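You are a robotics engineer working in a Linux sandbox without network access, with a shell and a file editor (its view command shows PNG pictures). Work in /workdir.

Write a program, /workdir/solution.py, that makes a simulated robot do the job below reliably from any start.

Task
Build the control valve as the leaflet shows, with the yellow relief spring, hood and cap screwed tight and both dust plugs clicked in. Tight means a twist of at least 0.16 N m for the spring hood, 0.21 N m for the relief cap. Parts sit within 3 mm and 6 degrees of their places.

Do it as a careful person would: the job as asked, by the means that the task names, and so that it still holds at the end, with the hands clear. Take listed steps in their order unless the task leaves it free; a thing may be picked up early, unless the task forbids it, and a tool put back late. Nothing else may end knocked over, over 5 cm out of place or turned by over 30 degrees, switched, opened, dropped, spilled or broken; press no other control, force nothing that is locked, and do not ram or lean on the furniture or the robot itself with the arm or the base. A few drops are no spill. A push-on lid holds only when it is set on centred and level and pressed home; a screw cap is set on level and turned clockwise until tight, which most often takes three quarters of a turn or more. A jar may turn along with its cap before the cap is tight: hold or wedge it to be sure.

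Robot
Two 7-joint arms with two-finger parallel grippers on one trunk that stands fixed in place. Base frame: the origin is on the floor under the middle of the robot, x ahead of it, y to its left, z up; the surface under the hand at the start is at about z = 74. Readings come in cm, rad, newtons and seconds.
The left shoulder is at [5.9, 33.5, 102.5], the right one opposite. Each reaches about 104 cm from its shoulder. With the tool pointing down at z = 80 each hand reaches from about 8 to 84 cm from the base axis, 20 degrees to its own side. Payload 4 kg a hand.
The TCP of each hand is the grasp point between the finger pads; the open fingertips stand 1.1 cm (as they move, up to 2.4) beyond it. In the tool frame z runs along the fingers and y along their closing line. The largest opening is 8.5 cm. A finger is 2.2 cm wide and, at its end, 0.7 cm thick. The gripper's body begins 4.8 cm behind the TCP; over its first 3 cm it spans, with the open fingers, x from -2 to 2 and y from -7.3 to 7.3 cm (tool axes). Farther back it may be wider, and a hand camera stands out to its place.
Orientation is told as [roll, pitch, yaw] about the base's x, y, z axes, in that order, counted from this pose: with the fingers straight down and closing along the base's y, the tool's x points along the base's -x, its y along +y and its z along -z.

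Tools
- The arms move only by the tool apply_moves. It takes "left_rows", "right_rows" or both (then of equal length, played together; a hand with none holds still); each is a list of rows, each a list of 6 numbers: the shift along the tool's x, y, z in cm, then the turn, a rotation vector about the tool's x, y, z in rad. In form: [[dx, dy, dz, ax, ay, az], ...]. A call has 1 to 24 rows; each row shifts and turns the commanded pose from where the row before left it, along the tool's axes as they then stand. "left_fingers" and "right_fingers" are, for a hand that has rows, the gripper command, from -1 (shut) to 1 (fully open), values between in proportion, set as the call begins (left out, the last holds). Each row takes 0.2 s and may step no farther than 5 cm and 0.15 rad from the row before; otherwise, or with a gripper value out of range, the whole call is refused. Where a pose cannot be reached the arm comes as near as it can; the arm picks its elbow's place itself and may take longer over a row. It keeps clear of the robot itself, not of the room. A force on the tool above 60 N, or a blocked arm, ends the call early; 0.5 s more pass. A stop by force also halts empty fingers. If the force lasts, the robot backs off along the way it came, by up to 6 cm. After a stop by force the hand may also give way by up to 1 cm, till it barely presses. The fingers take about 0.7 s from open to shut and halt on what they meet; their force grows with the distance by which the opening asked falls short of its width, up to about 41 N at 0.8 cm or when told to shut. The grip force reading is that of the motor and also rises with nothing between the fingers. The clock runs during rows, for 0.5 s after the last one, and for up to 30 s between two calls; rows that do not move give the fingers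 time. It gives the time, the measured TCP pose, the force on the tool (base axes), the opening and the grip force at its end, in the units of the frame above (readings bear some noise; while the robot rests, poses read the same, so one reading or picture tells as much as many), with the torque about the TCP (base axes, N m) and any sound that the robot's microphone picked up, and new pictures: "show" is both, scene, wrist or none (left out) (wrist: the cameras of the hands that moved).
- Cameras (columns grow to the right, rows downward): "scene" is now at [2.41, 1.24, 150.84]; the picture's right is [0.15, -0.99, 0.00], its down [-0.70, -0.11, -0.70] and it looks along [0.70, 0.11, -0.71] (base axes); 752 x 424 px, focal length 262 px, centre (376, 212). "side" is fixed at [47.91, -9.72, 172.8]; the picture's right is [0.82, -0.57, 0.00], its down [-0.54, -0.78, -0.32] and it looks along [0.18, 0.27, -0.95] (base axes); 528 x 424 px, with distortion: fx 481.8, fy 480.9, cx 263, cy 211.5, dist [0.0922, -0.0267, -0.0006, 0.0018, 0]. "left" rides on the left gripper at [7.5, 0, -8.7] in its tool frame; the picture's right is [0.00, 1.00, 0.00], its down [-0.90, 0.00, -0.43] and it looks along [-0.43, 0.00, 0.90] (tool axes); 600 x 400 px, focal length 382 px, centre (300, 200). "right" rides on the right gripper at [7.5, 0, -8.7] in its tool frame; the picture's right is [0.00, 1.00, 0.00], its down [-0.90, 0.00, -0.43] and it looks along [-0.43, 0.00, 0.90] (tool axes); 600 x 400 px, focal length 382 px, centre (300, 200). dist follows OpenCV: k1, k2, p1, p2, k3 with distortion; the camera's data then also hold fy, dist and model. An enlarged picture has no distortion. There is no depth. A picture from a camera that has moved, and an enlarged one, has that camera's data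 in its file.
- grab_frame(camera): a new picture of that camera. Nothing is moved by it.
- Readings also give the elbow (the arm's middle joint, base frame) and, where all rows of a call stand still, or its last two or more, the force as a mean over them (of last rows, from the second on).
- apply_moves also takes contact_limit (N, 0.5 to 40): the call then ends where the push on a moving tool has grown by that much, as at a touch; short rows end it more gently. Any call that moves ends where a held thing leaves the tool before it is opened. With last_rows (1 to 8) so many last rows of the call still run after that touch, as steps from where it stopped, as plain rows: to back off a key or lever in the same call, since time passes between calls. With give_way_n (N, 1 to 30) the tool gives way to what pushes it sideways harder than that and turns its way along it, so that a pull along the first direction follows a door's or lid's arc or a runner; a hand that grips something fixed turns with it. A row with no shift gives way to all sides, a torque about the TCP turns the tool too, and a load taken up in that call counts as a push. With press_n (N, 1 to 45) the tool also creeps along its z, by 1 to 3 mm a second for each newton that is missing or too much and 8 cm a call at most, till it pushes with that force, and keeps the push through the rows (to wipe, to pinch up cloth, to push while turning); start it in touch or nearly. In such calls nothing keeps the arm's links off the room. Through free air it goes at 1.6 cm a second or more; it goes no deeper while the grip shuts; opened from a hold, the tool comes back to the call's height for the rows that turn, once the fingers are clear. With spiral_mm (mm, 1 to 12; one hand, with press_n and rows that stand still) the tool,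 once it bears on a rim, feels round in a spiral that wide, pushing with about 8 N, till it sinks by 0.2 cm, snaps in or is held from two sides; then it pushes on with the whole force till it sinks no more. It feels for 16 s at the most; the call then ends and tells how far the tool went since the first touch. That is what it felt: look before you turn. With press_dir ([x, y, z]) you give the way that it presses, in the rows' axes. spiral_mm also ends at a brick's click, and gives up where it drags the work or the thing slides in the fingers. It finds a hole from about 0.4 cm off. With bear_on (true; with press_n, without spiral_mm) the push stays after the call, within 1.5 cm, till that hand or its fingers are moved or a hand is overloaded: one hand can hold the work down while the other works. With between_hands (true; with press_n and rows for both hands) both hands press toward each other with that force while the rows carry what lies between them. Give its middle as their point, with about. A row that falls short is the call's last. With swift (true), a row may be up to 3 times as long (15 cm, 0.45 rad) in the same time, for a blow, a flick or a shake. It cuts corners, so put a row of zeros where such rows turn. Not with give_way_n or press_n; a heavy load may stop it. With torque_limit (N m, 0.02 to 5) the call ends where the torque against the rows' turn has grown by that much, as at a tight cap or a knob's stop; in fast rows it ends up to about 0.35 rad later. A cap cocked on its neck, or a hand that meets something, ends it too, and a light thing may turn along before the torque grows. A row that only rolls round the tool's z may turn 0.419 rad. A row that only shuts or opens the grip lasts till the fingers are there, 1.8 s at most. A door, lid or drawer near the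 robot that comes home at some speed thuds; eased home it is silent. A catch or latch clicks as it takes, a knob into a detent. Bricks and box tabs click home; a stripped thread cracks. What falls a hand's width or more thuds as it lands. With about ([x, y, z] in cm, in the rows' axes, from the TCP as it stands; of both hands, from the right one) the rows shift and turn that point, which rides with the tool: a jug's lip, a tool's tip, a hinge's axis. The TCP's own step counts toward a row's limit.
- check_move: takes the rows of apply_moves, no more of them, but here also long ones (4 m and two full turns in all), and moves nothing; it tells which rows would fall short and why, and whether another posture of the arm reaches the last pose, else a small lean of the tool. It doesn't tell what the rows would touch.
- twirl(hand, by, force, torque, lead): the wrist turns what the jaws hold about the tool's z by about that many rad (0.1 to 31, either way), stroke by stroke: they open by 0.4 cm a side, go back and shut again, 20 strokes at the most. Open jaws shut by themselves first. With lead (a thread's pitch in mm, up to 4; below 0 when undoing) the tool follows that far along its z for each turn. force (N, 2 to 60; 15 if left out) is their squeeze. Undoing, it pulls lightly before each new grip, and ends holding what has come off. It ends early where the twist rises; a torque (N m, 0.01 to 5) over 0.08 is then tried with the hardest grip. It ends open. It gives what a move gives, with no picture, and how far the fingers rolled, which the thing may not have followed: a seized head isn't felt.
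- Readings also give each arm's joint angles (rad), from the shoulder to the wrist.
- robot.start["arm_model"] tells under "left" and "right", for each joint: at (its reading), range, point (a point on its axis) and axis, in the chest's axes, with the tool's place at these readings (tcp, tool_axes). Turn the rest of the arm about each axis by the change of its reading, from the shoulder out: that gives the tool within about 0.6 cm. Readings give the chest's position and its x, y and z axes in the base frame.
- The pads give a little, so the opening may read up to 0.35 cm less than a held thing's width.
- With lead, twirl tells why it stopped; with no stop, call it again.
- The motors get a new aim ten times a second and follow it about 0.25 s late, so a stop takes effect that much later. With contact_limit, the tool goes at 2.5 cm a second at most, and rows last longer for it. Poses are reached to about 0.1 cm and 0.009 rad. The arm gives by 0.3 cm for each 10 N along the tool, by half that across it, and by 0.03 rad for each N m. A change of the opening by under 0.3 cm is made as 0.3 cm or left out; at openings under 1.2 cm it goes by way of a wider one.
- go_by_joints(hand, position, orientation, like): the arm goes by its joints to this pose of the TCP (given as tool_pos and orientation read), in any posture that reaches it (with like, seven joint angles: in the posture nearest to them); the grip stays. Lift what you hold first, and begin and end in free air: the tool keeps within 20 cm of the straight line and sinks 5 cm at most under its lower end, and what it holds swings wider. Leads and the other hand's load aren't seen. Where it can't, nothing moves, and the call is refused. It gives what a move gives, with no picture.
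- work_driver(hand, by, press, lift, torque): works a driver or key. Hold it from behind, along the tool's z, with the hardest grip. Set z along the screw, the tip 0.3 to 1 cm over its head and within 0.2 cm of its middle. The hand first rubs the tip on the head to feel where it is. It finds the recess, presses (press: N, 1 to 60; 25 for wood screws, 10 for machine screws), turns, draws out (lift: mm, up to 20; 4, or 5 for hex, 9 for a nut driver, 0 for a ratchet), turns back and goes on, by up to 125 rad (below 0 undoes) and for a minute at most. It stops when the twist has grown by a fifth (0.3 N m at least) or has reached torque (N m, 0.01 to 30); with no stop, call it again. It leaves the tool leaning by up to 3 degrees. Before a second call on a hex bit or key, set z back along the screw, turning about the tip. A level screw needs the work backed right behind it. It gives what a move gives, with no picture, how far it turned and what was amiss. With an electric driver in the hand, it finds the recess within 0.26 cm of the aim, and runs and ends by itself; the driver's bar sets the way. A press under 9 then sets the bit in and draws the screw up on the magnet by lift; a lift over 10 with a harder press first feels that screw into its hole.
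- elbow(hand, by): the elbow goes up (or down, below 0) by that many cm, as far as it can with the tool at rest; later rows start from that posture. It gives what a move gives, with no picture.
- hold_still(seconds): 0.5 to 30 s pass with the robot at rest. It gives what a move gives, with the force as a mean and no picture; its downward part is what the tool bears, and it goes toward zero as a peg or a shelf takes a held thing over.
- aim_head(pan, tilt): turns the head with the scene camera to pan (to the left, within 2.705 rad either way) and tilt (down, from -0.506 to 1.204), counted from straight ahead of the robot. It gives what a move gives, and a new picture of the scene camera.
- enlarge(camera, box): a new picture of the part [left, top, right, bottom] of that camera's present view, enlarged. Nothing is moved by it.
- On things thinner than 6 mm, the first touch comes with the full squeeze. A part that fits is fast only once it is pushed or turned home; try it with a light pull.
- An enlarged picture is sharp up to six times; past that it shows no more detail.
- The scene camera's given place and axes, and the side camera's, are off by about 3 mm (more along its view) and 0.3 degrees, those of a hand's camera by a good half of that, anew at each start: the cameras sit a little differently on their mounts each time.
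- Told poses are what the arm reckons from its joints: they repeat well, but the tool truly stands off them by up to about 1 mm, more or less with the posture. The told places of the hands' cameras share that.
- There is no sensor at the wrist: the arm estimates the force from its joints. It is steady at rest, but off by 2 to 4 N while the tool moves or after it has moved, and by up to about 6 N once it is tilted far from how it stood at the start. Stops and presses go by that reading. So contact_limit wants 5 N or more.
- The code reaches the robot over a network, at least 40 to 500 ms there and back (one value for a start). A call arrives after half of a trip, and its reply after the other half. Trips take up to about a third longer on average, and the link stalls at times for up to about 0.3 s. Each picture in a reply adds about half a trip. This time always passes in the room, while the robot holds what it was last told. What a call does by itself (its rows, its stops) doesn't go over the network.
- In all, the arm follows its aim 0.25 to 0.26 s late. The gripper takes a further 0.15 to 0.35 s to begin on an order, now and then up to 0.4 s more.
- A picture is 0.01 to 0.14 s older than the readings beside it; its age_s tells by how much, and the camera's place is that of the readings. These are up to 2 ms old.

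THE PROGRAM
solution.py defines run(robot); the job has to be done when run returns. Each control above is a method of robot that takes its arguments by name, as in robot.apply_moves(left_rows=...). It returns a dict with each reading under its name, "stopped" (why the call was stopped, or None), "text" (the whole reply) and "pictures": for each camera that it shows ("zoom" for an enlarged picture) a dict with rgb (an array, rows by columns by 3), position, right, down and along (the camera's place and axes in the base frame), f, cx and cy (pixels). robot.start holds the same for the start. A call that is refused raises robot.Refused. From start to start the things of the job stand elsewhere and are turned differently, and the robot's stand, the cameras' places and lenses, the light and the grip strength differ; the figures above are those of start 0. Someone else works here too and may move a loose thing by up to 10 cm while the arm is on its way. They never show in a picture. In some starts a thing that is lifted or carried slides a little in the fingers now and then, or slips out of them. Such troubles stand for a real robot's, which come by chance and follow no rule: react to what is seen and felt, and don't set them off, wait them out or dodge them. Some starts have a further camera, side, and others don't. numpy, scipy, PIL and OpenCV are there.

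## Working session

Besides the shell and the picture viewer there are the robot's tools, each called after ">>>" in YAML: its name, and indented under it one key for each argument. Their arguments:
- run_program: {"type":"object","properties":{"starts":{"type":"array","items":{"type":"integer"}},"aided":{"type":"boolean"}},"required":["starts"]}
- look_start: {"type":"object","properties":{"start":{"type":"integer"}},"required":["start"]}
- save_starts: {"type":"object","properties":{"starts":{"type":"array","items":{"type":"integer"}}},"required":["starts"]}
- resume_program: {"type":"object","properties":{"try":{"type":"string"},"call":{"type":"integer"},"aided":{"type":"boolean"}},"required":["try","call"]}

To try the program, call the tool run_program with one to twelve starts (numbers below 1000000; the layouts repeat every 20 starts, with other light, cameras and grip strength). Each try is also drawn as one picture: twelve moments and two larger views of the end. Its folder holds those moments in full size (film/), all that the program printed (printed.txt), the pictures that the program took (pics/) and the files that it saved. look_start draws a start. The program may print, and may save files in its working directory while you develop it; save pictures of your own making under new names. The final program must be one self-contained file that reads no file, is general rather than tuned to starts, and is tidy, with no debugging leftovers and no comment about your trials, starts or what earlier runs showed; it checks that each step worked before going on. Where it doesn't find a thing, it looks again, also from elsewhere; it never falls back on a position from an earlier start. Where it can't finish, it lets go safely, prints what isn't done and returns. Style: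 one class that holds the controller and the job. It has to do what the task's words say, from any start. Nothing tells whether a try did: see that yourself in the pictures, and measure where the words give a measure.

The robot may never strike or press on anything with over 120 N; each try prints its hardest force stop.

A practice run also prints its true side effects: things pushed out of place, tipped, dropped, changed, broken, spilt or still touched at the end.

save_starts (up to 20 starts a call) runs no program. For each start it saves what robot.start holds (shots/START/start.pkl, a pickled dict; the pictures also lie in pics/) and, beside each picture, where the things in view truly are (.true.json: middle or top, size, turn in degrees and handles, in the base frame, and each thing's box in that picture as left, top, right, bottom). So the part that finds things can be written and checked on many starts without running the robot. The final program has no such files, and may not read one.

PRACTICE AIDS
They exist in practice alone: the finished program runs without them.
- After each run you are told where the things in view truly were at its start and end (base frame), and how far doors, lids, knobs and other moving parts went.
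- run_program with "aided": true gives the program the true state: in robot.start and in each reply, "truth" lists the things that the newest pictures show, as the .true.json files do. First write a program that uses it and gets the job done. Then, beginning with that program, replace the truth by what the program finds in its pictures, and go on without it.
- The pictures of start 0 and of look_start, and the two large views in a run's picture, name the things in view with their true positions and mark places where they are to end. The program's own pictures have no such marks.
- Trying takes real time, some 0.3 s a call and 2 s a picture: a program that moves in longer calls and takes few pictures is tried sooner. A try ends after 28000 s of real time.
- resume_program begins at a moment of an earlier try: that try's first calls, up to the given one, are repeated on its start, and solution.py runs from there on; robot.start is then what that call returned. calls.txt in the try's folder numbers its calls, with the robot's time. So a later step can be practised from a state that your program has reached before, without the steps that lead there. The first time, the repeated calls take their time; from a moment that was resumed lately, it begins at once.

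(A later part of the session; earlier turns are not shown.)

```bash
cd /workdir && cat src/c_move.py src/d_see.py src/e_survey.py
```

```text
class Unfinished(Exception):
    """The job cannot be taken any further."""


class ValveBuilder:
    def __init__(self, robot):
        self.robot = robot
        self.readings = dict(robot.start)
        self.aim, self.lens, self.shoulder = {}, {}, {}
        for hand in HANDS:
            place, axes = self.aim[hand] = self.pose(hand)
            self.shoulder[hand] = np.add(robot.start["chest position"], robot.start["arm_model"][hand]["point"][1])
            picture = robot.start["pictures"][hand]
            told = np.column_stack([picture[key] for key in ("right", "down", "along")])
            self.lens[hand] = Record(place=axes.T @ (picture["position"] - place),
                                     axes=Rotation.from_matrix(axes.T @ told).as_matrix(),
                                     f=picture["f"], size=np.array(picture["rgb"].shape[1::-1]),
                                     shift=np.zeros(3), roll=0.0, gain=np.ones(3))
        self.body, self.table = None, TABLE_ABOUT
        self.boards, self.leaflet, self.pegs, self.loose, self.fitted = [], [], [], [], []

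    # ------------------------------------------------------------------ moving

    def call(self, control, **arguments):
        reply = getattr(self.robot, control)(**arguments)
        self.readings.update(reply)
        return reply

    def pose(self, hand):
        axes = Rotation.from_euler("xyz", self.readings[hand + "_orientation"]).as_matrix() @ READING_ZERO
        return np.array(self.readings[hand + "_tool_pos"]), axes

    def opening(self, hand):
        return self.readings[hand + "_width"]

    def force(self, hand):
        return np.array(self.readings[hand + "_wrist_force"])

    def follow(self, hand, poses, step=3.0, swing=0.1, rest=0, **options):
        """Goes through poses in straight lines, then rests for some rows.  False if the arm was stopped."""
        place, axes = self.aim[hand]
        rows = []
        for next_place, next_axes in poses:
            shift, spin = next_place - place, axes.T @ turn_between(axes, next_axes)
            count = int(max(1, np.ceil(np.linalg.norm(shift) / step), np.ceil(np.linalg.norm(spin) / swing)))
            rows += [np.r_[(axes @ turn(spin * i / count)).T @ shift / count, spin / count].tolist()
                     for i in range(count)]
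            place, axes = next_place, next_axes
        rows += [STILL] * rest
        for batch in np.array_split(rows, -(-len(rows) // 24)):
            if self.call("apply_moves", **{hand + "_rows": batch.tolist()}, **options)["stopped"]:
                self.aim[hand] = self.pose(hand)
                return False
        if "press_n" in options:
            self.aim[hand] = self.pose(hand)
        elif rest:
            real_place, real_axes = self.pose(hand)
            self.aim[hand] = (place + real_place) / 2, turn(turn_between(axes, real_axes) / 2) @ axes
        else:
            self.aim[hand] = place, axes
        return True

    def shift(self, hand, by, **options):
        place, axes = self.aim[hand]
        return self.follow(hand, [(place + by, axes)], **options)

    def settle(self, hand, place, axes, tolerance=0.05):
        """Comes down to a pose, and does so anew from just above until it is met closely."""
        for _ in range(4):
            self.follow(hand, [(place + 0.4 * UP, axes), (place, axes)], step=1.5, rest=2)
            if np.linalg.norm((self.pose(hand)[0] - place)[:2]) < tolerance:
                break

    def press(self, hand, force, rows=2, **options):
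        """Bears straight down with a force."""
        self.follow(hand, [], rest=rows, press_n=force, press_dir=(self.pose(hand)[1].T @ -UP).tolist(), **options)

    def fingers(self, hand, opening):
        command = float(np.clip(2 * opening / FULL_OPENING - 1, -1, 1))
        self.call("apply_moves", **{hand + "_rows": [STILL], hand + "_fingers": command})

    @staticmethod
    def home(hand):
        return np.array([46.0, 34.0 * SIDE[hand], 102.0]), leaning(0, CAMERA_DOWN)

    def take_posture(self, hand):
        """Brings an arm, elbow up and camera outward, to its place beside the work."""
        place, axes = self.home(hand)
        angles = Rotation.from_matrix(axes @ READING_ZERO).as_euler("xyz")
        self.call("go_by_joints", hand=hand, position=place.tolist(), orientation=angles.tolist(),
                  like=[0.0, 0.1, 0.0, 2.0, 0.0, 0.6, 0.0])
        self.aim[hand] = self.pose(hand)

    def stretch(self, hand, place, axes):
        """The distance from shoulder to wrist at a pose."""
        return np.linalg.norm(place - WRIST_BEHIND_TCP * axes[:, 2] - self.shoulder[hand])

    # ------------------------------------------------------------------ seeing

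    def look(self, hand, at=None, margin=0.8):
        """A view from a hand's camera; with points to look at, enlarged as far as it holds them all."""
        lens = self.lens[hand]
        zoom = 1
        if at is not None:
            place, axes = self.pose(hand)
            plain = Record(eye=place + axes @ (lens.place + lens.shift), axes=axes @ lens.axes,
                           f=lens.f, centre=lens.size / 2)
            pixels = project(plain, at)
            border = margin * lens.f / np.linalg.norm(at - plain.eye, axis=1).min()
            zoom = min(3, *(lens.size / (np.ptp(pixels, axis=0) + 2 * border)))
        if zoom > 1.1:
            half = lens.size / zoom / 2
            middle = np.clip((pixels.min(axis=0) + pixels.max(axis=0)) / 2, half, lens.size - half)
            reply = self.robot.enlarge(camera=hand, box=np.r_[middle - half, middle + half].round().tolist())
        else:
            reply = self.robot.grab_frame(camera=hand)
        picture = next(iter(reply["pictures"].values()))
        told = np.column_stack([picture[key] for key in ("right", "down", "along")])
        tool_axes = told @ lens.axes.T
        return Record(f=picture["f"], centre=np.array([picture["cx"], picture["cy"]]) - 0.5,
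                      eye=picture["position"] + tool_axes @ lens.shift, axes=told @ turn(lens.roll * UP),
                      tool=picture["position"] - tool_axes @ lens.place, tool_axes=tool_axes,
                      opening=self.opening(hand), **layers((picture["rgb"] * lens.gain).astype(np.float32)))

    def calibrate(self, hand):
        """Finds how the camera sits on its mount and how it tints, from the way it shows the fingers."""
        lens = self.lens[hand]
        self.fingers(hand, 5.0)
        view = self.look(hand)
        corner = np.array([0, view.opening / 2, fingertip(view.opening)])

        def on_fingers(*marks):
            points, tangents = joined([line(*((corner + mark) * [1, side, 1]), 20)
                                       for mark in marks for side in (1, -1)])
            return view.tool + points @ view.tool_axes.T, tangents @ view.tool_axes.T

        edges = on_fingers(((1.05, 0.167, -3.4), (1.05, 0.167, -0.5)), ((1.05, 0.676, -3.4), (1.05, 0.676, -0.5)),
                           ((1.05, 0.27, -3.613), (1.05, 0.58, -3.613)), ((0.75, 0.1, 0.292), (0.75, 0.58, 0.292)),
                           ((-1.15, 0.015, -2.1), (-1.15, 0.015, -0.5)))
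        motions = [*-view.tool_axes.T, np.cross(edges[0] - view.eye, view.axes[:, 2])]
        found = match(view, edges, motions, [0.6, 0.6, 0.8, 0.012], pull=0.02)
        view.eye, view.axes = view.eye + view.tool_axes @ found[:3], view.axes @ turn(found[3] * UP)
        if support(view, edges) < 0.6:
            return False
        pads = on_fingers(((1.05, 0.42, -3.0), (1.05, 0.42, -0.6)))[0]
        lens.shift, lens.roll = lens.shift + found[:3], lens.roll + found[3]
        lens.gain = lens.gain * 100 / np.median(sample(view.image, project(view, pads)), axis=0)
        return True

    def visible(self, view, points, slack=0.0):
        """Which of the points lie in the picture, hidden neither by the fingers nor by the body or a board."""
        pixels = project(view, points)
        border = 2 + slack * view.f / np.linalg.norm(points - view.eye, axis=1, keepdims=True)
        clear = ((pixels > border) & (pixels < np.array(view.image.shape[1::-1]) - 1 - border)).all(axis=1)
        solids = [(view.tool, view.tool_axes, hand_boxes(view.opening)[:11] + [[-slack / 2], [slack / 2]])]
        solids += [(np.array([x, y, top - 0.1]), posed(azimuth), np.array([[(-a, -b, -10), (a, b, 0)]]))
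                   for x, y, azimuth, a, b, _, top in self.bearers()]
        for origin, axes, boxes in solids:
            clear[clear] = ~behind_boxes((points[clear] - origin) @ axes, (view.eye - origin) @ axes, boxes)
        return clear

    def shown(self, view, edges, covers, slack=0.0):
        """Those of the edge points that a view shows, with some parts in the way."""
        points, tangents = edges
        clear = self.visible(view, points, slack)
        for cover in covers:
            clear &= ~behind_shape(points, view.eye, PARTS[cover.name], cover.foot, cover.axes)
        return points[clear], tangents[clear]

    def part_edges(self, view, item, covers=()):
        return self.shown(view, outline(PARTS[item.name], item.foot, item.axes, view.eye), covers)

    def fit_resting(self, view, item, reach):
        """A part that stands or lies near a guess as a view shows it, and how well the view bears that out."""
        part = PARTS[item.name]
        swing = 0.3 if item.tilt % np.pi or part.hexagon else 0.0
        for far, spin in ((reach, swing), (0.15, swing / 5)):
            edges, middle = self.part_edges(view, item), middle_of(item)
            found = match(view, edges, [*np.eye(3)[:2], np.cross(UP, edges[0] - middle)], [far, far, spin])
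            foot = middle + turn(found[2] * UP) @ (item.foot - middle) + [*found[:2], 0]
            item = thing(item.name, foot, item.azimuth + found[2], item.tilt)
        return item, support(view, self.part_edges(view, item)) * colour_fit(view, coloured(view, part.colour), item)

    # ------------------------------------------------------------------ the valve body

    def seat(self, name):
        """The point where a bore's axis meets the top of the body."""
        return self.body.centre + SEATS[name] * heading(self.body.azimuth + np.pi / 2)

    def body_edges(self, view, covers):
        corners = [self.body.centre + posed(self.body.azimuth) @ [x * BODY_HALF[0], y * BODY_HALF[1], 0]
                   for x, y in ((1, 1), (1, -1), (-1, -1), (-1, 1))]
        edges = [line(corners[i - 1], corners[i], 40 if i % 2 else 16) for i in range(4)]
        edges += [ring(self.seat(port), PORT_RADIUS) for port in "PT"]
        edges += [outline(neck, self.seat(name), np.eye(3), view.eye) for name, neck in NECKS.items()]
        return self.shown(view, joined(edges), self.fitted + covers, 0.2)

    def fit_body(self, view, reach, rise=0.0, swing=0.0, covers=()):
        """Moves the body's model onto a view if that bears it out; rise and swing free its height and its turn."""
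        before = self.body
        edges = self.body_edges(view, list(covers))
        found = match(view, edges, [*np.eye(3), np.cross(UP, edges[0] - before.centre)], [reach, reach, rise, swing])
        self.body = Record(centre=before.centre + found[:3], azimuth=before.azimuth + found[3])
        borne = support(view, self.body_edges(view, list(covers)))
        if borne < 0.4:
            self.body = before
        self.table = self.body.centre[2] - BODY_TOP
        return borne

    def look_down(self, hand, x, y, height):
        """A view from straight above a point."""
        self.travel(hand, np.array([x - 3.0, y, self.table + height - 11.0]), leaning(0, CAMERA_DOWN), rest=2)
        return self.look(hand)

    def find_body(self):
        for hand, x, y in (("left", 63, 10), ("right", 63, -15), ("left", 50, 30), ("left", 70, 5), ("right", 50, -30)):
            view = self.look_down(hand, x, y, 41)
            paint = cv2.morphologyEx(coloured(view, "paint").astype(np.uint8), cv2.MORPH_CLOSE, np.ones((7, 7)))
            for patch in patches(paint, 1500)[:2]:
                points = back_project(view, patch, self.table + BODY_TOP)
                centre, azimuth = rectangle(points)
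                self.body = Record(centre=np.r_[centre, self.table + BODY_TOP], azimuth=azimuth)
                close = self.look_down(hand, centre[0] - 4, centre[1], 31)
                if self.fit_body(close, 1.5, 1.5, 0.06) > 0.5 and self.fit_body(close, 0.15, 0.3, 0.01) > 0.8:
                    return
                self.body, self.table = None, TABLE_ABOUT
        raise Unfinished("the valve body was not found")

    # ------------------------------------------------------------------ finding the parts

    def bearers(self):
        """The blocks that a part can rest on."""
        if self.body is None:
            return []
        centre, azimuth = self.body.centre, self.body.azimuth
        return [block(centre, azimuth, BODY_HALF, centre[2]),
                block(centre, azimuth, PLATE_HALF, self.table + PLATE_TOP)] + self.boards

    def on_ground(self, points):
        """Points brought to the height of what lies under them."""
        blocks = np.array(self.bearers())
        heights = np.where(beside(points, blocks) < 0, blocks[:, 6], self.table).max(axis=1)
        return np.column_stack([points[:, :2], heights])

    def grid(self, height):
        """Points all over the working area, at a height over the table."""
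        x, y = np.meshgrid(np.arange(-30, 20, CELL), np.arange(-55, 55, CELL), indexing="ij")
        return np.dstack([x, y, np.full_like(x, height - BODY_TOP)]) + self.body.centre

    def areas(self, views, masks, height, share, least):
        """The areas at a height, of at least some cm2, that a share of the views' masks agree on."""
        grid = self.grid(height)
        points = grid.reshape(-1, 3)
        votes, voters = np.zeros((2, len(points)))
        for view, mask in zip(views, masks):
            clear = self.visible(view, points, 0.6)
            votes[clear] += sample(mask, project(view, points[clear]))
            voters += clear
        agreed = (votes > share * voters) & (beside(points, self.bearers()).min(axis=1) > 0.5)
        agreed = cv2.morphologyEx(agreed.reshape(grid.shape[:2]).astype(np.uint8), cv2.MORPH_OPEN, np.ones((2, 2)))
        return [grid[patch[:, 1], patch[:, 0]] for patch in patches(agreed, least / CELL ** 2)]

    def find_boards(self, views):
        self.boards = []
        areas = self.areas(views, [coloured(view, "wood") for view in views], BOARD_TOP, 0.6, 100)
        self.boards = [block(*rectangle(area), BOARD_HALF, self.table + BOARD_TOP) for area in areas]

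    def find_leaflet(self, views):
        """The leaflet leans back from its lower edge, and is kept clear of as a flight of steps."""
        masks = [cv2.morphologyEx(coloured(view, "grey"), cv2.MORPH_CLOSE, np.ones((9, 9))) for view in views]
        areas = [area for area in self.areas(views, masks, 0, 0.7, 6) if area[:, 0].max() > self.body.centre[0] + 17]
        self.leaflet = []
        if not areas:
            return
        corners = cv2.approxPolyDP(cv2.convexHull(np.vstack(areas)[:, :2].astype(np.float32)), 0.6, True)[:, 0]
        start, end = max(zip(corners, np.roll(corners, -1, axis=0)), key=lambda edge: edge[0][1] - edge[1][1])
        azimuth = np.arctan2(end[0] - start[0], start[1] - end[1])
        for height in np.arange(0, LEAFLET_TOP, 2.0):
            centre = (start + end) / 2 + (LEAFLET_LEAN * height + 10) * heading(azimuth)[:2]
            self.leaflet.append(block(centre, azimuth, (10, np.linalg.norm(end - start) / 2), self.table + height + 2))

    def scan(self, views, name, tilt, rise):
        """Tries a part all over the working area.  Returns the likeliest places as (score, part)."""
        part = PARTS[name]
        spots = self.on_ground(self.grid(0).reshape(-1, 3))
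        taken = self.leaflet[:1] + [post(middle_of(item), PARTS[item.name].radius, 0) for item in self.loose]
        taken += [post(self.seat(neck), 1.5, 0) for neck in NECKS]
        spots = spots[beside(spots, taken).min(axis=1) > 0.3]
        model = resting(name, np.zeros(3), 0.0, tilt, rise)
        masks = [coloured(view, part.colour) for view in views]
        hints = [sample(cv2.dilate(mask, np.ones((1 + int(25 * part.radius),) * 2)),
                        project(view, spots + middle_of(model))) for view, mask in zip(views, masks)]
        hinted = np.any(hints, axis=0)
        spots, hints = spots[hinted], np.array(hints)[:, hinted]
        ends = middle_of(model)[2] + np.array([-0.3, 0.5]) * part.height * abs(np.cos(tilt))
        weights = np.array([self.visible(view, spots + max(ends[0], 0) * UP, part.radius)
                            & self.visible(view, spots + ends[1] * UP, part.radius) for view in views])
        likely = (weights * hints).sum(axis=0) > 0.6 * weights.sum(axis=0)
        spots, weights = spots[likely], weights[:, likely]
        fields = [cv2.GaussianBlur(view.sure, (0, 0), 1.2) for view in views]
        if tilt % np.pi:
            azimuths = np.linspace(0, 2 * np.pi, max(int(6 * part.height), 20), endpoint=False)
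        else:
            azimuths = np.linspace(0, np.pi / 3, 5 if part.hexagon else 1, endpoint=False)
        tiles = np.unique(spots[:, :2] // 4, axis=0, return_inverse=True)[1].ravel()
        found = []
        for tile in np.unique(tiles):
            here, seen = spots[tiles == tile], weights[:, tiles == tile]
            scores = np.zeros((len(azimuths), len(here)))
            middle = here.mean(axis=0)
            for score, azimuth in zip(scores, azimuths):
                item = resting(name, middle, azimuth, tilt, rise)
                for view, field, mask, clear in zip(views, fields, masks, seen):
                    if clear.any():
                        points, tangents = outline(part, item.foot, item.axes, view.eye)
                        above = points[:, 2] > middle[2] - 0.01
                        doubled = crossings(view, points[above], tangents[above])[2]
                        offsets = here[clear, None] - middle
                        edged = (sample(field, project(view, points[above] + offsets)) * doubled).sum(axis=2)
                        score[clear] += edged.mean(axis=1) * colour_fit(view, mask, item, offsets)
            scores /= seen.sum(axis=0) + 0.4
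            turned, cell = np.unravel_index(scores.argmax(), scores.shape)
            found.append((scores.max(), resting(name, here[cell], azimuths[turned], tilt, rise)))
        return found
```

```bash
cd /workdir && sed -n 395,760p core_old.py
```

```text
        """The share of the edge points that lie on an edge of the picture that runs the same way."""
        if len(edges[0]) < 12:
            return 0.0
        pixels, normals, doubled = self.crossings(view, *edges)
        near = pixels + np.array([-1.0, 0.0, 1.0])[:, None, None] * normals
        return float(((sample(view.sure, near) * doubled).sum(axis=2).max(axis=0) > 0.6).mean())

    def seen_outline(self, view, shape, foot, axis):
        points, tangents = outline(shape, foot, axis, view.eye)
        clear = self.visible(view, points)
        return points[clear], tangents[clear]

    def calibrate(self, hand):
        """Finds how the camera sits on its mount, from where it shows the fingers."""
        lens = self.lens[hand]
        self.fingers(hand, 5.0)
        view = self.look(hand)
        y, tip = view.opening / 2, fingertip(view.opening)
        marks = [((1.05, 0.167, -3.4), (1.05, 0.167, -0.5)), ((1.05, 0.676, -3.4), (1.05, 0.676, -0.5)),
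                 ((1.05, 0.27, -3.613), (1.05, 0.58, -3.613)), ((0.75, 0.1, 0.292), (0.75, 0.58, 0.292)),
                 ((-1.15, 0.015, -2.1), (-1.15, 0.015, -0.5))]
        points, tangents = joined([line(*((np.array(mark) + [0, y, tip]) * [1, side, 1]), 20)
                                   for mark in marks for side in (1, -1)])
        points, tangents = view.tool + points @ view.tool_axes.T, tangents @ view.tool_axes.T
        motions = [*-view.tool_axes.T, np.cross(points - view.eye, view.axes[:, 2])]
        found = self.fit(view, (points, tangents), motions, [0.6, 0.6, 0.8, 0.012], pull=0.02)
        points = points + sum(amount * motion for amount, motion in zip(found, motions))
        if self.support(view, (points, tangents)) < 0.6:
            return False
        lens.shift, lens.roll = lens.shift + found[:3], lens.roll + found[3]
        return True

    # ------------------------------------------------------------------ the valve body

    def seat(self, name):
        """The point where a bore's axis meets the top of the body."""
        return self.body.centre + SEATS[name] * self.body.axes[:, 1]

    def body_outline(self, view, covers=()):
        """The edges of the body's top that a view shows; covers are the (shape, foot, axis) of parts in the way."""
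        centre, axes = self.body.centre, self.body.axes
        corners = [centre + axes @ [x * BODY_HALF[0], y * BODY_HALF[1], 0]
                   for x, y in ((1, 1), (1, -1), (-1, -1), (-1, 1))]
        edges = [line(corners[i - 1], corners[i], 40 if i % 2 else 16) for i in range(4)]
        edges += [ring(self.seat(port), PORT_RADIUS) for port in "PT"]
        edges += [outline(neck, self.seat(name), UP, view.eye) for name, neck in NECKS.items()]
        points, tangents = joined(edges)
        clear = self.visible(view, points, 0.1)
        for shape, foot, axis in covers:
            clear &= ~behind_part(points, view.eye, shape, foot, axis)
        return points[clear], tangents[clear]

    def fit_body(self, view, reach, rise=0.0, swing=0.0, covers=()):
        """Moves the body's model onto a picture; rise and swing free its height and its turn."""
        edges = self.body_outline(view, covers)
        motions = [*np.eye(3), np.cross(UP, edges[0] - self.body.centre)]
        found = self.fit(view, edges, motions, [reach, reach, rise, swing])
        self.body = Record(centre=self.body.centre + found[:3], axes=turn(found[3] * UP) @ self.body.axes)
        return self.support(view, self.body_outline(view, covers))

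    # ------------------------------------------------------------------ planning

    def obstacles(self, without=None, seat=None):
        """All that the hand has to keep off, but for one loose part and for what stands on one seat."""
        centre, axes = self.body.centre, self.body.axes
        things = [block(centre, axes, BODY_HALF, centre[2]),
                  block(centre, axes, PLATE_HALF, self.table + PLATE_TOP + 0.6),
                  block(centre, axes, (1.4, PLATE_HALF[1]), self.table + 3.2)]
        things += [post(self.seat(name) - 3.2 * axes[:, 0], 1.5, self.table + 5.5) for name in NECKS]
        things += [post(self.seat(name), neck.profile[0][0], centre[2] + neck.profile[-1][1])
                   for name, neck in NECKS.items() if name != seat]
        things += [block(board.centre, board.axes, BOARD_HALF, self.table + BOARD_TOP) for board in self.boards]
        standing = [item for item in self.loose if item is not without]
        standing += [item for item in self.fitted if item.seat != seat]
        for item in standing:
            shape = PARTS[item.name].profile
            things.append(post(item.foot, max(r for r, _ in shape) + (0.3 if item.name == "cap" else 0),
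                               item.foot[2] + shape[-1][1]))
        return np.array(things + self.leaflet)

    def travel_height(self):
        """The height at which fingertips and what they hold pass over all parts."""
        tops = [item.foot[2] + PARTS[item.name].profile[-1][1] for item in self.loose + self.fitted]
        return max(tops + [self.body.centre[2] + 1.2]) + 1.3

    def bearing(self, hand, point):
        return np.arctan2(*(point - self.shoulder[hand])[1::-1])

    def costs(self, hand, hold, foot, rise, opening, obstacles, azimuths):
        """How awkward it is, from each azimuth, to have the hand at a part and higher up by rise."""
        points = hand_points(opening)
        costs = []
        for azimuth in azimuths:
            place, axes = self.carrying(hold, foot, azimuth)
            stretch = max(self.stretch(hand, place + z * UP, axes) for z in (0, rise))
            if stretch > FULL_REACH:
                costs.append(np.inf)
                continue
            room = clearance(place + points @ axes.T, obstacles)
            costs.append(np.inf if room < 0.1 else 3 * max(1.6 - room, 0) ** 2 + 0.4 * max(stretch - EASY_REACH, 0) ** 2
                         + 0.5 * (azimuth - self.bearing(hand, foot)) ** 2)
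        return np.array(costs)

    def pick_azimuth(self, hand, lean, item):
        """The best azimuth to take a part from, and its cost."""
        part = PARTS[item.name]
        azimuths = item.flats + np.pi / 3 * np.arange(-2, 3) if item.name == "cap" else AZIMUTHS
        azimuths = azimuths[np.abs(azimuths) <= AZIMUTHS[-1]]
        costs = self.costs(hand, self.nominal_hold(item.name, lean), item.foot, self.lift_for(item) - item.foot[2],
                           part.width + GAP, self.obstacles(without=item), azimuths)
        return azimuths[costs.argmin()], costs.min()

    def lift_for(self, item):
        """The height at which a part's foot is carried."""
        return self.body.centre[2] + 2.4 if item.name == "spool" else self.travel_height()

    def deepest(self, hold, step):
        """How low a held part can be brought before the fingertips would meet the body or its neck."""
        part = PARTS[step.name]
        corners = np.array([[x, 0, fingertip(part.width)] for x in (-PAD_HALF_WIDTH, PAD_HALF_WIDTH)])
        neck = NECKS.get(step.seat)
        floor = neck.profile[-1][1] if neck and part.width < 2 * neck.profile[0][0] else 0.0
        return max(step.rest, floor + 0.15 - ((corners - hold.foot) @ hold.axis).min())

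    def place_azimuth(self, hand, hold, step):
        """The best azimuth to put a part in from, and its cost; for a screw, that at which its strokes begin."""
        depth = self.deepest(hold, step)
        costs = self.costs(hand, hold, self.seat(step.seat) + depth * UP, step.entry - depth + 1,
                           PARTS[step.name].width + GAP, self.obstacles(seat=step.seat), AZIMUTHS)
        azimuths = AZIMUTHS
        if step.twist:
            span = round(STROKE / (AZIMUTHS[1] - AZIMUTHS[0]))
            costs = np.lib.stride_tricks.sliding_window_view(costs, span + 1).max(axis=1)
            azimuths = AZIMUTHS[span:]
        return azimuths[costs.argmin()], costs.min()

    def plan(self, item, step):
        """The hand and the lean that suit both taking a part and putting it in."""
        options = []
        for hand in HANDS:
            for lean in LEANS:
                cost = self.place_azimuth(hand, self.nominal_hold(step.name, lean), step)[1] + 6 * (lean - 0.3) ** 2
                if np.isfinite(cost):
                    options.append((cost + self.pick_azimuth(hand, lean, item)[1], hand, lean))
        return min(options, default=(np.inf, None, None))

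    # ------------------------------------------------------------------ grasping

    @staticmethod
    def nominal_hold(name, lean):
        """A part's foot and axis in tool axes when it is grasped upright with a lean."""
        part = PARTS[name]
        axis = np.array([np.sin(lean), 0.0, -np.cos(lean)])
        overlap = part.profile[-1][1] - part.take
        across = -min(0.25 + 0.3 * overlap * np.tan(lean), 0.6)
        return Record(foot=np.array([across, 0.0, fingertip(part.width)]) - part.take * axis, axis=axis)

    @staticmethod
    def carrying(hold, foot, azimuth):
        """The tool's pose that has a held part upright with its foot at a point."""
        axes = leaning(azimuth, np.arctan2(hold.axis[0], -hold.axis[2]))
        return foot - axes @ hold.foot, axes

    def fit_standing(self, view, name, foot, reach):
        """Where an upright part stands, near a guess, and how well the picture bears that out."""
        for far in (reach, 0.15):
            edges = self.seen_outline(view, PARTS[name], foot, UP)
            if len(edges[0]) < 12:
                return foot, 0.0
            foot = foot + np.r_[self.fit(view, edges, np.eye(3)[:2], [far, far]), 0]
        return foot, self.support(view, self.seen_outline(view, PARTS[name], foot, UP))

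    def fit_held(self, view, name, hold, reach=1.0):
        """How a part sits in the fingers, near a guess, and how well the picture bears that out."""
        part, tool, axes = PARTS[name], view.tool, view.tool_axes
        foot, axis = tool + axes @ hold.foot, axes @ hold.axis
        for share in (reach, 0.3):
            edges = self.seen_outline(view, part, foot, axis)
            if len(edges[0]) < 12:
                return hold, 0.0
            pivot = foot + (part.take + part.profile[-1][1]) / 2 * axis
            motions = [*axes.T, np.cross(axes[:, 1], edges[0] - pivot)]
            found = self.fit(view, edges, motions, share * np.array([0.6, 0.1, 0.6, 0.15]), pull=0.1)
            swing = turn(found[3] * axes[:, 1])
            foot, axis = pivot + swing @ (foot - pivot) + axes @ found[:3], swing @ axis
        return (Record(foot=axes.T @ (foot - tool), axis=axes.T @ axis),
                self.support(view, self.seen_outline(view, part, foot, axis)))

    def extent(self, name, foot, axis=UP):
        """Points that frame a part."""
        radius = max(r for r, _ in PARTS[name].profile)
        return np.vstack([ring(foot + z * axis, radius, axes_about(axis), 8)[0]
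                          for z in (0, PARTS[name].profile[-1][1])])

    # ------------------------------------------------------------------ the steps

    def travel(self, hand, place, axes, hang=3.2, **options):
        """Goes up, over and down to a pose; hang is how far the hand or its load reaches below the TCP."""
        here, now = self.aim[hand]
        level = max(self.travel_height() + hang, place[2])
        start, end = np.r_[here[:2], max(here[2], level), attitude(now)], np.r_[place[:2], level, attitude(axes)]
        way = np.linspace(start, end, 2 + int(abs(end[3] - start[3]) / 0.5))
        poses = [(start[:3], now)] + [(point[:3], leaning(*point[3:])) for point in way[1:]] + [(place, axes)]
        return self.follow(hand, poses, **options)

    def park(self, hand):
        if np.linalg.norm(self.aim[hand][0] - self.home(hand)[0]) > 1:
            self.travel(hand, *self.home(hand))

    def holds(self, hand, name):
        return abs(self.opening(hand) - PARTS[name].width) < 0.3

    def pick(self, hand, lean, item):
        """Takes a part.  Returns how it sits in the fingers, or None."""
        part = PARTS[item.name]
        azimuth = self.pick_azimuth(hand, lean, item)[0]
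        hold = self.nominal_hold(item.name, lean)
        over = (height_of(item.name) - part.take + 1.5) * UP
        self.fingers(hand, part.width + GAP)
        self.travel(hand, *self.carrying(hold, item.foot + over, azimuth), rest=2)
        view = self.look(hand, self.extent(item.name, item.foot), 1.0)
        foot, borne = self.fit_standing(view, item.name, item.foot, 0.8)
        self.note("pick", item.name, hand, lean, np.degrees(azimuth), foot, foot - item.foot, borne)
        if borne < 0.45:
            return None
        item.foot = foot
        place, axes = self.carrying(hold, foot, azimuth)
        self.follow(hand, [(place + over, axes)])
        if not self.follow(hand, [(place + 0.4 * UP, axes)], step=0.5, contact_limit=9):
            self.follow(hand, [(place + over, axes)])
            return None
        self.settle(hand, place, axes, 0.08)
        tool, axes = self.pose(hand)
        self.fingers(hand, 0)
        self.note("grip", self.opening(hand), self.force(hand), tool - place)
        if not self.holds(hand, item.name):
            self.fingers(hand, part.width + GAP)
            self.shift(hand, over)
            return None
        hold = Record(foot=axes.T @ (foot - tool) * [1, 0, 1], axis=hold.axis)
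        self.loose = [other for other in self.loose if other is not item]
        self.inspect(hand, item.name, hold, "gripped")
        self.shift(hand, 2.2 * UP, step=0.6, rest=2)
        return hold

    def hang(self, hold):
        return max(3.2, -hold.foot @ hold.axis)

    def check_hold(self, hand, view, name, hold):
        """The hold as a picture shows it; None if the part isn't there."""
        seen, borne = self.fit_held(view, name, hold)
        pitch = np.arctan2(np.cross(hold.axis, seen.axis)[1], hold.axis @ seen.axis)
        self.note("held", name, seen.foot - hold.foot, np.degrees(pitch), borne, self.opening(hand))
        if borne < 0.45 or not self.holds(hand, name):
            return None
        if abs(pitch) < 0.08 and name != "spool":
            middle = height_of(name) / 2
            seen = Record(foot=seen.foot + middle * (seen.axis - hold.axis), axis=hold.axis)
        return seen

    def covers(self):
        return [(PARTS[item.name], item.foot, UP) for item in self.fitted]

    def insert(self, hand, hold, step):
        """Brings a held part to its seat and lowers it there.  Returns its hold, or None."""
        name = step.name
        azimuth = self.place_azimuth(hand, hold, step)[0]
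        level = self.lift_for(step)
        self.inspect(hand, name, hold, "lifted")
        before = np.r_[self.seat(step.seat)[:2], level] - 3.5 * heading(azimuth)
        self.travel(hand, *self.carrying(hold, before, azimuth), hang=self.hang(hold) + level - self.travel_height(),
                    rest=2)
        view = self.look(hand)
        if not self.holds(hand, name):
            return None
        held = PARTS[name], view.tool + view.tool_axes @ hold.foot, view.tool_axes @ hold.axis
        old = self.body.centre
        self.note("body", self.fit_body(view, 0.3, covers=self.covers() + [held]), self.body.centre - old, np.degrees(azimuth))
        seat = self.seat(step.seat)
        depth = self.deepest(hold, step)
        self.follow(hand, [self.carrying(hold, np.r_[seat[:2], level], azimuth),
                           self.carrying(hold, seat + (step.entry + 0.7) * UP, azimuth)], rest=2)
        for attempt in range(3):
            hold = self.inspect(hand, name, hold, "above")
            if not self.holds(hand, name):
                return None
            self.settle(hand, *self.carrying(hold, seat + (step.entry + 0.3) * UP, azimuth))
            for limit in (8, 14):
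                free = self.follow(hand, [self.carrying(hold, seat + (depth - 0.05) * UP, azimuth)], step=0.3, contact_limit=limit, rest=1)
                place, axes = self.pose(hand)
                foot = place + axes @ hold.foot - seat
                self.note("inserted", name, foot, depth, self.force(hand))
                if free or not depth + (0.9 if step.twist or "plug" in name else 0.35) < foot[2] < step.entry - 0.2:
                    break
            if not free and foot[2] > depth + (0.9 if step.twist or "plug" in name else 0.35):
                self.inspect(hand, name, hold, "stuck")
                self.follow(hand, [], rest=2, press_n=10, spiral_mm=3, press_dir=(axes.T @ -UP).tolist())
                place, axes = self.pose(hand)
                foot = place + axes @ hold.foot - seat
                self.note("spiralled", name, foot, depth, self.force(hand))
                self.inspect(hand, name, hold, "spiralled")
            if foot[2] < depth + (0.9 if step.twist or "plug" in name else 0.35):
                return hold
            self.follow(hand, [self.carrying(hold, seat + (step.entry + 0.7) * UP, azimuth)], step=0.5, rest=2)
        return None

    def let_go(self, hand, step):
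        self.fingers(hand, PARTS[step.name].width + GAP)
        self.aim[hand] = self.pose(hand)
        self.fitted.append(Record(name=step.name, seat=step.seat, foot=self.seat(step.seat) + step.rest * UP))
        place = self.aim[hand][0]
        self.shift(hand, max(self.travel_height() + 3.2 - place[2], 1.0) * UP, step=1.5, rest=1)

    def screw(self, hand, hold, step, limit=0.5, strokes=40):
        """Turns a cap that sits on its neck clockwise, stroke by stroke, until it is tight."""
        seat, part = self.seat(step.seat), PARTS[step.name]
        place, axes = self.pose(hand)
        first, level = attitude(axes)[0], (place + axes @ hold.foot - seat)[2]
        stalls = 0
        for stroke in range(strokes):
            place, axes = self.aim[hand]
            start = attitude(axes)[0]
            arc = np.linspace(0, start - first + STROKE, 25)[1:]
            poses = [(seat + turn(-a * UP) @ (place - seat) - LEAD * a * UP, turn(-a * UP) @ axes) for a in arc]
            press = dict(press_n=5, press_dir=(axes.T @ -UP).tolist()) if stroke < 2 else {}
            free = self.follow(hand, poses, torque_limit=limit, **press)
            end = attitude(self.pose(hand)[1])[0]
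            self.note("stroke", step.name, stroke, free, np.degrees(start - end), self.force(hand), self.opening(hand))
            level = max(level - LEAD * (start - end), step.rest)
            stalls = stalls + 1 if not free and start - end < 0.08 else 0
            if stalls == 2:
                return True
            self.fingers(hand, part.width + GAP)
            self.aim[hand] = self.pose(hand)
            again = end + STROKE if end < first - STROKE + 0.2 else end
            self.follow(hand, [self.carrying(hold, seat + level * UP, a) for a in np.linspace(end, again, 5)[1:]],
                        swing=0.14, rest=1)
            self.fingers(hand, 0)
        return False
```

```bash
cd /workdir && cat dev_old.py exp/e8.py exp/e9.py exp/e10.py mk2.sh tmp/det.py tmp/det2.py
```

```text
import pickle
TRUE={'spool':'valve spool','collar':'spring collar','centring spring':'centring spring','hood':'spring hood','poppet':'relief poppet','relief spring':'yellow relief spring','washer':'copper washer','cap':'relief cap','red plug':'red dust plug','blue plug':'blue dust plug'}
class Dev(ValveBuilder):
    def __init__(s,robot):
        s.n=0; s.truth={}; s.views=[]; super().__init__(robot); s.take(robot.start)
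        s.logf=open('log.txt','w')
    def say(s,*a):
        s.logf.write(' '.join(str(np.round(x,2).tolist()) if isinstance(x,(np.ndarray,float)) else str(x) for x in (f"[{s.readings['t']}]",)+a)+'\n'); s.logf.flush()
    def take(s,r):
        T=r.get('truth') or []
        if isinstance(T,dict): T=T.get('things',[])
        for n in set(t['name'] for t in T): s.truth[n]=[t for t in T if t['name']==n]
    def tr(s,name): return [(t['centre'],t['tilt'],t['foot_top_z'],t['yaw']) for t in s.truth.get(TRUE.get(name,name),[])]
    def call(s,c,**k):
        r=super().call(c,**k)
        extra=[l for l in r['text'].split('\n') if not l.startswith(('t:','left_','right_','chest','head','left joints','right joints','stopped'))]
        if r['stopped'] or extra: s.say('   !',c,(r['stopped'] or '')[:(70 if 'as was asked' in (r['stopped'] or '') or 'amount asked' in (r['stopped'] or '') else 400)],extra)
        return r
    def look(s,hand,*a,**k):
        real=s.robot
        class P:
            def grab_frame(_,**k): r=real.grab_frame(**k); s.take(r); return r
            def enlarge(_,**k): r=real.enlarge(**k); s.take(r); return r
        s.robot=P()
        try: v=super().look(hand,*a,**k)
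        finally: s.robot=real
        s.n+=1; v.n=s.n; v.marks=[]; return v
    def support(s,view,edges):
        q=super().support(view,edges)
        if hasattr(view,'marks') and len(edges[0]):
            view.marks.append((project(view,edges[0]),q))
            im=np.ascontiguousarray(view.image.astype('u1')[...,::-1])
            for k,(px,qq) in enumerate(view.marks[-4:]):
                for u,v in px: cv2.circle(im,(int(round(u)),int(round(v))),0,[(0,255,0),(255,0,255),(0,255,255),(255,255,0)][k%4],-1)
                cv2.putText(im,f'{qq:.2f}',(5+50*k,395),0,.5,(0,255,0),1)
            cv2.imwrite(f'v{view.n:03d}.png',im)
        return q

    def note(s,*a):
        extra=()
        if a[0] in('pick',): extra=('  T',s.tr(a[1]))
        s.say(*a,*extra)
    def truth_survey(s):
        for h,y in(('left',32),('left',5),('right',-22)):
            s.fingers(h,0)
            if h=='right': s.park('left')
            s.follow(h,[(np.array([66.,y,102.]),leaning(0,.44))],rest=2); v=s.look(h); s.views.append(v)
            if y==5:
                im=v.soft; m=((im[...,2]>1.35*im[...,0])&(im[...,2]>1.12*im[...,1])).astype('u1'); m=cv2.morphologyEx(m,cv2.MORPH_CLOSE,np.ones((7,7)))
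                n,l,st,c=cv2.connectedComponentsWithStats(m); k=1+st[1:,4].argmax(); px=np.argwhere(l==k)[:,::-1]
                r=np.c_[(px-v.centre)/v.f,np.ones(len(px))]@v.axes.T; P=v.eye+r*((81.4-v.eye[2])/r[:,2:])
                c=cv2.minAreaRect(P[:,:2].astype('f4'))[0]
                s.body=Record(centre=np.r_[c,81.4],axes=np.eye(3)); s.say('rough body',np.array(c))
                s.follow(h,[(np.array([c[0]-3,c[1],92.]),leaning(0,.44))],rest=2)
                v=s.look(h); s.say('body',s.fit_body(v,1.5,.6,.05),s.fit_body(v,.1,.2,.01),s.body.centre,s.body.axes[0])
                s.table=s.body.centre[2]-BODY_TOP
                s.follow(h,[(np.array([66.,y,102.]),leaning(0,.44))])
        s.park('right')
        s.from_truth()
    def from_truth(s):
        INV={v:k for k,v in TRUE.items()}; INV['green relief spring']='relief spring'
        s.loose=[]; s.boards=[]
        for n,ts in s.truth.items():
            for t in ts:
                if n in INV:
                    if t['foot_top_z'][1]>81.5 and abs(t['centre'][0]-s.body.centre[0])<1 and abs(t['centre'][1]-s.body.centre[1])<9: continue
                    s.loose.append(Record(name=INV[n],foot=np.r_[t['centre'][:2],t['foot_top_z'][0]],flats=np.radians((t['yaw']+90+30)%60-30),green='green' in n))
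                elif 'board' in n: s.boards.append(Record(centre=np.array(t['centre']),axes=turn(np.radians(t['yaw']+90)*UP)))
        s.say('loose',[(i.name,i.foot.tolist()) for i in s.loose],len(s.boards))
    def moment(s,h,about):
        p=s.pose(h)[0]; M=np.array(s.readings[h+'_moment']); return M[2]+np.cross((p-about)/100,s.force(h))[2]
    def fetch(s,step):
        for k in range(3):
            its=[i for i in s.loose if i.name==step.name and not i.green]
            if not its: s.say('NOT FOUND',step.name); return None
            c,h,l=s.plan(its[0],step)
            s.say('==',step.name,c,h,l)
            if not np.isfinite(c): return None
            s.park([o for o in HANDS if o!=h][0])
            hold=s.pick(h,l,its[0])
            if hold is not None: break
            s.travel(h,np.r_[s.aim[h][0][:2]-[4,0],100.],leaning(0,.5),rest=1); s.look(h); s.from_truth()
        else: return None
        hold=s.insert(h,hold,step)
        if hold is None: s.look(h); s.say('FAILED',step.name,s.tr(step.name)); return None
        return h,hold

    def checkpoint(s,tag,**extra):
        st={k:v for k,v in s.__dict__.items() if k not in('robot','logf','views','readings','n','records')}
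        st['extra']=extra; pickle.dump(st,open(f'cp_{tag}.pkl','wb')); s.say('CHECKPOINT',tag)
    def restore(s,path):
        s.__dict__.update(pickle.load(open(path,'rb'))); return s.extra

    def inspect(s,h,name,hold,tag):
        p,R=s.pose(h)
        v=s.look(h,s.extent(name,p+R@hold.foot,R@hold.axis),.8)
        seen,q=s.fit_held(v,name,hold)
        pitch=np.arctan2(np.cross(hold.axis,seen.axis)[1],hold.axis@seen.axis)
        mid=v.tool+v.tool_axes@(hold.foot+hold.axis*height_of(name)/2)
        ts=s.truth.get(TRUE[name],[]); t=min(ts,key=lambda t:np.linalg.norm(t['centre']-mid))
        az=attitude(R)[0]; e=turn(-az*UP)@(t['centre']-mid)
        s.say('  ',tag,name,f'v{v.n}','TRUTH-model',e,'tilt',t['tilt'],'| fit',seen.foot-hold.foot,np.degrees(pitch),q,'w',s.opening(h))
        s.records=getattr(s,'records',[])+[dict(tag=tag,name=name,hand=h,hold=hold,n=v.n,t=s.readings['t'],truth=t,err=e,view={k:getattr(v,k) for k in('f','centre','eye','axes','tool','tool_axes','opening')})]
        cv2.imwrite(f'r{v.n:03d}.png',v.image.astype('u1')[...,::-1]); pickle.dump(s.records,open('records.pkl','wb'))
        if np.linalg.norm(e)>.3 and np.linalg.norm(e)<2:
            s.say('   SLIDE corrected by truth'); return Record(foot=hold.foot+v.tool_axes.T@(t['centre']-mid)*[1,0,1],axis=hold.axis)
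        return hold
def run(robot):
    s=Dev(robot)
    for h in HANDS: s.take_posture(h)
    for h in HANDS: s.say('calib',s.calibrate(h),s.lens[h].shift,s.lens[h].roll*10)
    s.truth_survey()
    for k,step in enumerate(STEPS):
        s.checkpoint(f'{k}')
        r=s.fetch(step)
        if r is None:
            for h in HANDS:
                if s.opening(h)<4 and s.opening(h)>.4 and np.linalg.norm(s.aim[h][0]-s.home(h)[0])>1: return
            continue
        h,hold=r
        if step.name=='cap': s.checkpoint('cap',h=h,hold=hold)
        if step.twist: s.say('tight',s.screw(h,hold,step,strokes=2))
        if 'plug' in step.name:
            for f in (12,25):
                p,R=s.pose(h); s.follow(h,[],rest=10,press_n=f,press_dir=(R.T@-UP).tolist())
                p,R=s.pose(h); s.say('pressed',f,p+R@hold.foot-s.seat(step.seat),s.force(h))
        s.let_go(h,step); s.look(h); s.say('after',s.tr(step.name))
        if 'plug' in step.name:
            s.fingers(h,0); R=s.aim[h][1]; tip=np.array([-1.0,0,2.41]); top=s.seat(step.seat)+1.9*UP
            s.follow(h,[(top+3*UP-R@tip,R),(top+.3*UP-R@tip,R)],rest=1)
            s.follow(h,[],rest=16,press_n=45,press_dir=(R.T@-UP).tolist())
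            p,R=s.pose(h); s.say('pressed top',p+R@tip-s.seat(step.seat),s.force(h))
            s.shift(h,9*UP); s.fingers(h,6); s.look(h); s.say('after',s.tr(step.name))
def resume(robot,path):
    s=Dev.__new__(Dev); s.robot=robot; s.readings=dict(robot.start); s.logf=open('log.txt','w'); s.n=0; s.views=[]
    return s,s.restore(path)
def run(robot):
    s,e=resume(robot,'/workdir/runs/012_start5/cp_cap.pkl'); h,hold=e['h'],e['hold']; step=STEPS[8]
    seat=s.seat('relief'); az=attitude(s.aim[h][1])[0]
    def foot():
        p,R=s.pose(h); return p+R@hold.foot-seat
    s.say('rest',foot())
    for off in([.2,0,0],[-.2,0,0],[0,.25,0],[0,-.25,0],[.25,.2,0],[0,0,0]):
        s.follow(h,[s.carrying(hold,seat+1.7*UP,az)],step=.5); s.settle(h,*s.carrying(hold,seat+off+1.6*UP,az))
        s.follow(h,[s.carrying(hold,seat+off+.3*UP,az)],step=.2,contact_limit=6); s.say('touch',off,foot(),s.force(h))
        R=s.pose(h)[1]
        s.follow(h,[],rest=2,press_n=9,spiral_mm=4,press_dir=(R.T@-UP).tolist()); s.say('spiral',foot(),s.force(h),s.readings['text'][:0])
        s.inspect(h,'cap',hold,'sp')
    s.say('tight',s.screw(h,hold,step,limit=.5)); s.look(h); s.say(s.tr('cap'))
    for k,lim in enumerate((.5,.7,.9,1.2,1.5,2,3,4)):
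        p,R=s.aim[h]
        poses=[(seat+turn(-a*UP)@(p-seat),turn(-a*UP)@R) for a in np.linspace(0,np.radians(20),21)[1:]]
        ok=s.follow(h,poses,swing=.1,torque_limit=lim)
        q,Q=s.pose(h); s.say('strip',lim,ok,np.degrees(attitude(Q)[0]-attitude(R)[0]),'F',s.force(h),s.moment(h,seat),s.opening(h))
        s.fingers(h,4.2); s.look(h); s.say(s.tr('cap')); s.aim[h]=s.pose(h)
        s.fingers(h,0)
    s.fingers(h,5)
def run(robot):
    s=Dev(robot); V=[]
    def keep(v,tag): V.append(dict(tag=tag,image=v.image.astype('u1'),**{k:getattr(v,k) for k in('hand','f','centre','eye','axes','tool','tool_axes','opening')}))
    for h in HANDS: s.take_posture(h)
    for h in HANDS: s.say('calib',s.calibrate(h),s.lens[h].shift,s.lens[h].roll*10); s.fingers(h,0)
    h='left'
    s.follow(h,[(np.array([60.,10,104.]),leaning(0,.44))],rest=2); v=s.look(h); keep(v,'first')
    im=v.soft; m=((im[...,2]>1.35*im[...,0])&(im[...,2]>1.12*im[...,1])).astype('u1'); m=cv2.morphologyEx(m,cv2.MORPH_CLOSE,np.ones((7,7)))
    n,l,st,c=cv2.connectedComponentsWithStats(m); k=1+st[1:,4].argmax(); px=np.argwhere(l==k)[:,::-1]
    r=np.c_[(px-v.centre)/v.f,np.ones(len(px))]@v.axes.T; P=v.eye+r*((81.4-v.eye[2])/r[:,2:])
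    c=cv2.minAreaRect(P[:,:2].astype('f4'))[0]
    s.body=Record(centre=np.r_[c,81.4],axes=np.eye(3)); s.say('rough body',np.array(c))
    s.follow(h,[(np.array([c[0]-7,c[1],94.]),leaning(0,.44))],rest=2)
    v=s.look(h); keep(v,'body'); s.say('body',s.fit_body(v,1.5,.6,.05),s.fit_body(v,.1,.2,.01),s.body.centre,s.body.axes[0])
    s.table=s.body.centre[2]-BODY_TOP; c=s.body.centre
    for h in HANDS:
        for dx,dy in((-23,12),(-11,12),(1,12),(1,36),(-11,36),(-23,36)):
            s.follow(h,[(np.array([c[0]+dx,c[1]+SIDE[h]*dy,95.]),leaning(0,.44))],step=4.5,rest=2); v=s.look(h); keep(v,'grid')
        s.follow(h,[s.home(h)])
    pickle.dump(dict(views=V,truth=s.truth,body=s.body),open('survey.pkl','wb'))
#!/bin/bash
cat /workdir/core.py /workdir/dev.py $1 > /workdir/solution.py
import sys,glob,pickle,time; sys.path.insert(0,'.')
exec(''.join(open(f).read() for f in sorted(glob.glob('src/[a-e]_*.py'))))
TRUE={'spool':'valve spool','collar':'spring collar','centring spring':'centring spring','hood':'spring hood','poppet':'relief poppet','yellow spring':'yellow relief spring','green spring':'green relief spring','washer':'copper washer','cap':'relief cap','red plug':'red dust plug','blue plug':'blue dust plug'}
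def load(k):
    d=pickle.load(open(glob.glob(f'runs/01[45]_start{k}/survey.pkl')[0],'rb')); V=[]
    for x in d['views']:
        v=Record(**x); im=v.image.astype('f4'); P=np.array([[1.1,y,z] for y in(-.4,.4) for z in np.linspace(-.5,1.8,10)])
        im=im*100/np.median(sample(im,project(v,v.tool+P@v.tool_axes.T)),axis=0); v.__dict__.update(layers(im.astype('f4'))); V.append(v)
    s=ValveBuilder(Record(start=pickle.load(open(f'shots/{k}/start.pkl','rb')))); s.body=Record(centre=d['body'].centre,azimuth=0.); s.table=s.body.centre[2]-BODY_TOP
    return s,V,d['truth']
if __name__=='__main__':
  for k in map(int,sys.argv[1:]):
    s,V,T=load(k); V=V[2:]; t0=time.time()
    s.find_boards(V); s.find_leaflet(V)
    out=[]
    for b in s.boards:
        t=min(T['spool parts board']+T['relief parts board'],key=lambda t:np.hypot(t['centre'][0]-b[0],t['centre'][1]-b[1]))
        out.append(f"B{b[0]-t['centre'][0]:.1f},{b[1]-t['centre'][1]:.1f},{np.degrees(b[2])-t['yaw']-90:.0f}")
    if s.leaflet: l=s.leaflet[0]; out.append(f'L{l[0]-10*np.cos(l[2]):.0f},{l[1]-10*np.sin(l[2]):.0f},{np.degrees(l[2]):.0f},w{2*l[4]:.0f}')
    for name,p in PARTS.items():
        F=sorted([f for r in p.rises for f in s.scan(V,name,0.,r)],key=lambda f:-f[0])
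        tr=[np.r_[t['centre'][:2],t['foot_top_z'][0]] for t in T[TRUE[name]]]
        good=[max([f for f in F if np.linalg.norm(f[1].foot-t)<.6],key=lambda f:f[0],default=(0,None)) for t in tr]
        bad=max([f[0] for f in F if min(np.linalg.norm((f[1].foot-t)[:2]) for t in tr)>1.2],default=0)
        near=max([f[0] for f in F if any(np.linalg.norm((f[1].foot-t)[:2])<1.2 and abs(f[1].foot[2]-t[2])>.6 for t in tr)],default=0)
        out.append(f"{name[:3]} {min(g[0] for g in good)*100:.0f}/{bad*100:.0f}"+(f'/{near*100:.0f}' if near else ''))
        s.loose+=[g[1] for g in good if g[1]]
    print(k,*out,f'{time.time()-t0:.0f}s',flush=True)
exec(open('tmp/det.py').read().split("if __name__")[0])
def rate(s,V,item):
    ok=[v for v in V if s.visible(v,frame(item)[8:],0.3).all() and s.visible(v,middle_of(item)[None]).all()]
    fits=[s.fit_resting(v,item,.2) for v in ok]
    return sum(q for _,q in fits)/(len(fits)+.3),[int(q*100) for _,q in fits]
for k in map(int,sys.argv[1:]):
    s,V,T=load(k); V=V[1:]; t0=time.time()
    s.find_boards(V); s.find_leaflet(V); out=[]
    if s.leaflet: l=s.leaflet[0]; out.append(f'L{l[0]-10*np.cos(l[2]):.0f},{l[1]-10*np.sin(l[2]):.0f},{np.degrees(l[2]):.0f},w{2*l[4]:.0f}')
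    for name,p in PARTS.items():
        tr=[np.r_[t['centre'][:2],t['foot_top_z'][0]] for t in T[TRUE[name]]]
        if name in('spool','poppet'):
            F=sorted([f for r in p.rises for f in s.scan(V,name,0.,r)],key=lambda f:-f[0])[:8]
            R=[(*rate(s,V,f[1]),f[1],f[0]) for i,f in enumerate(F)]
            good=[max([f for f in R if np.linalg.norm(f[2].foot-t)<.6],key=lambda f:f[3],default=(0,0,None,0)) for t in tr]
            B=[f for f in R if min(np.linalg.norm((f[2].foot-t)[:2]) for t in tr)>1.3 or abs(f[2].foot[2]-tr[0][2])>.5] or [(0,0,0,0)]
            g=min(good,key=lambda g:g[0])
            out.append(f"{name[:3]} c{g[3]*100:.0f}/{max(b[3] for b in B)*100:.0f} r{g[0]*100:.0f}/{max(b[0] for b in B)*100:.0f}")
        s.loose+=[thing(name,t) for t in tr]
    print(k,*out,f'{time.time()-t0:.0f}s',flush=True)
```

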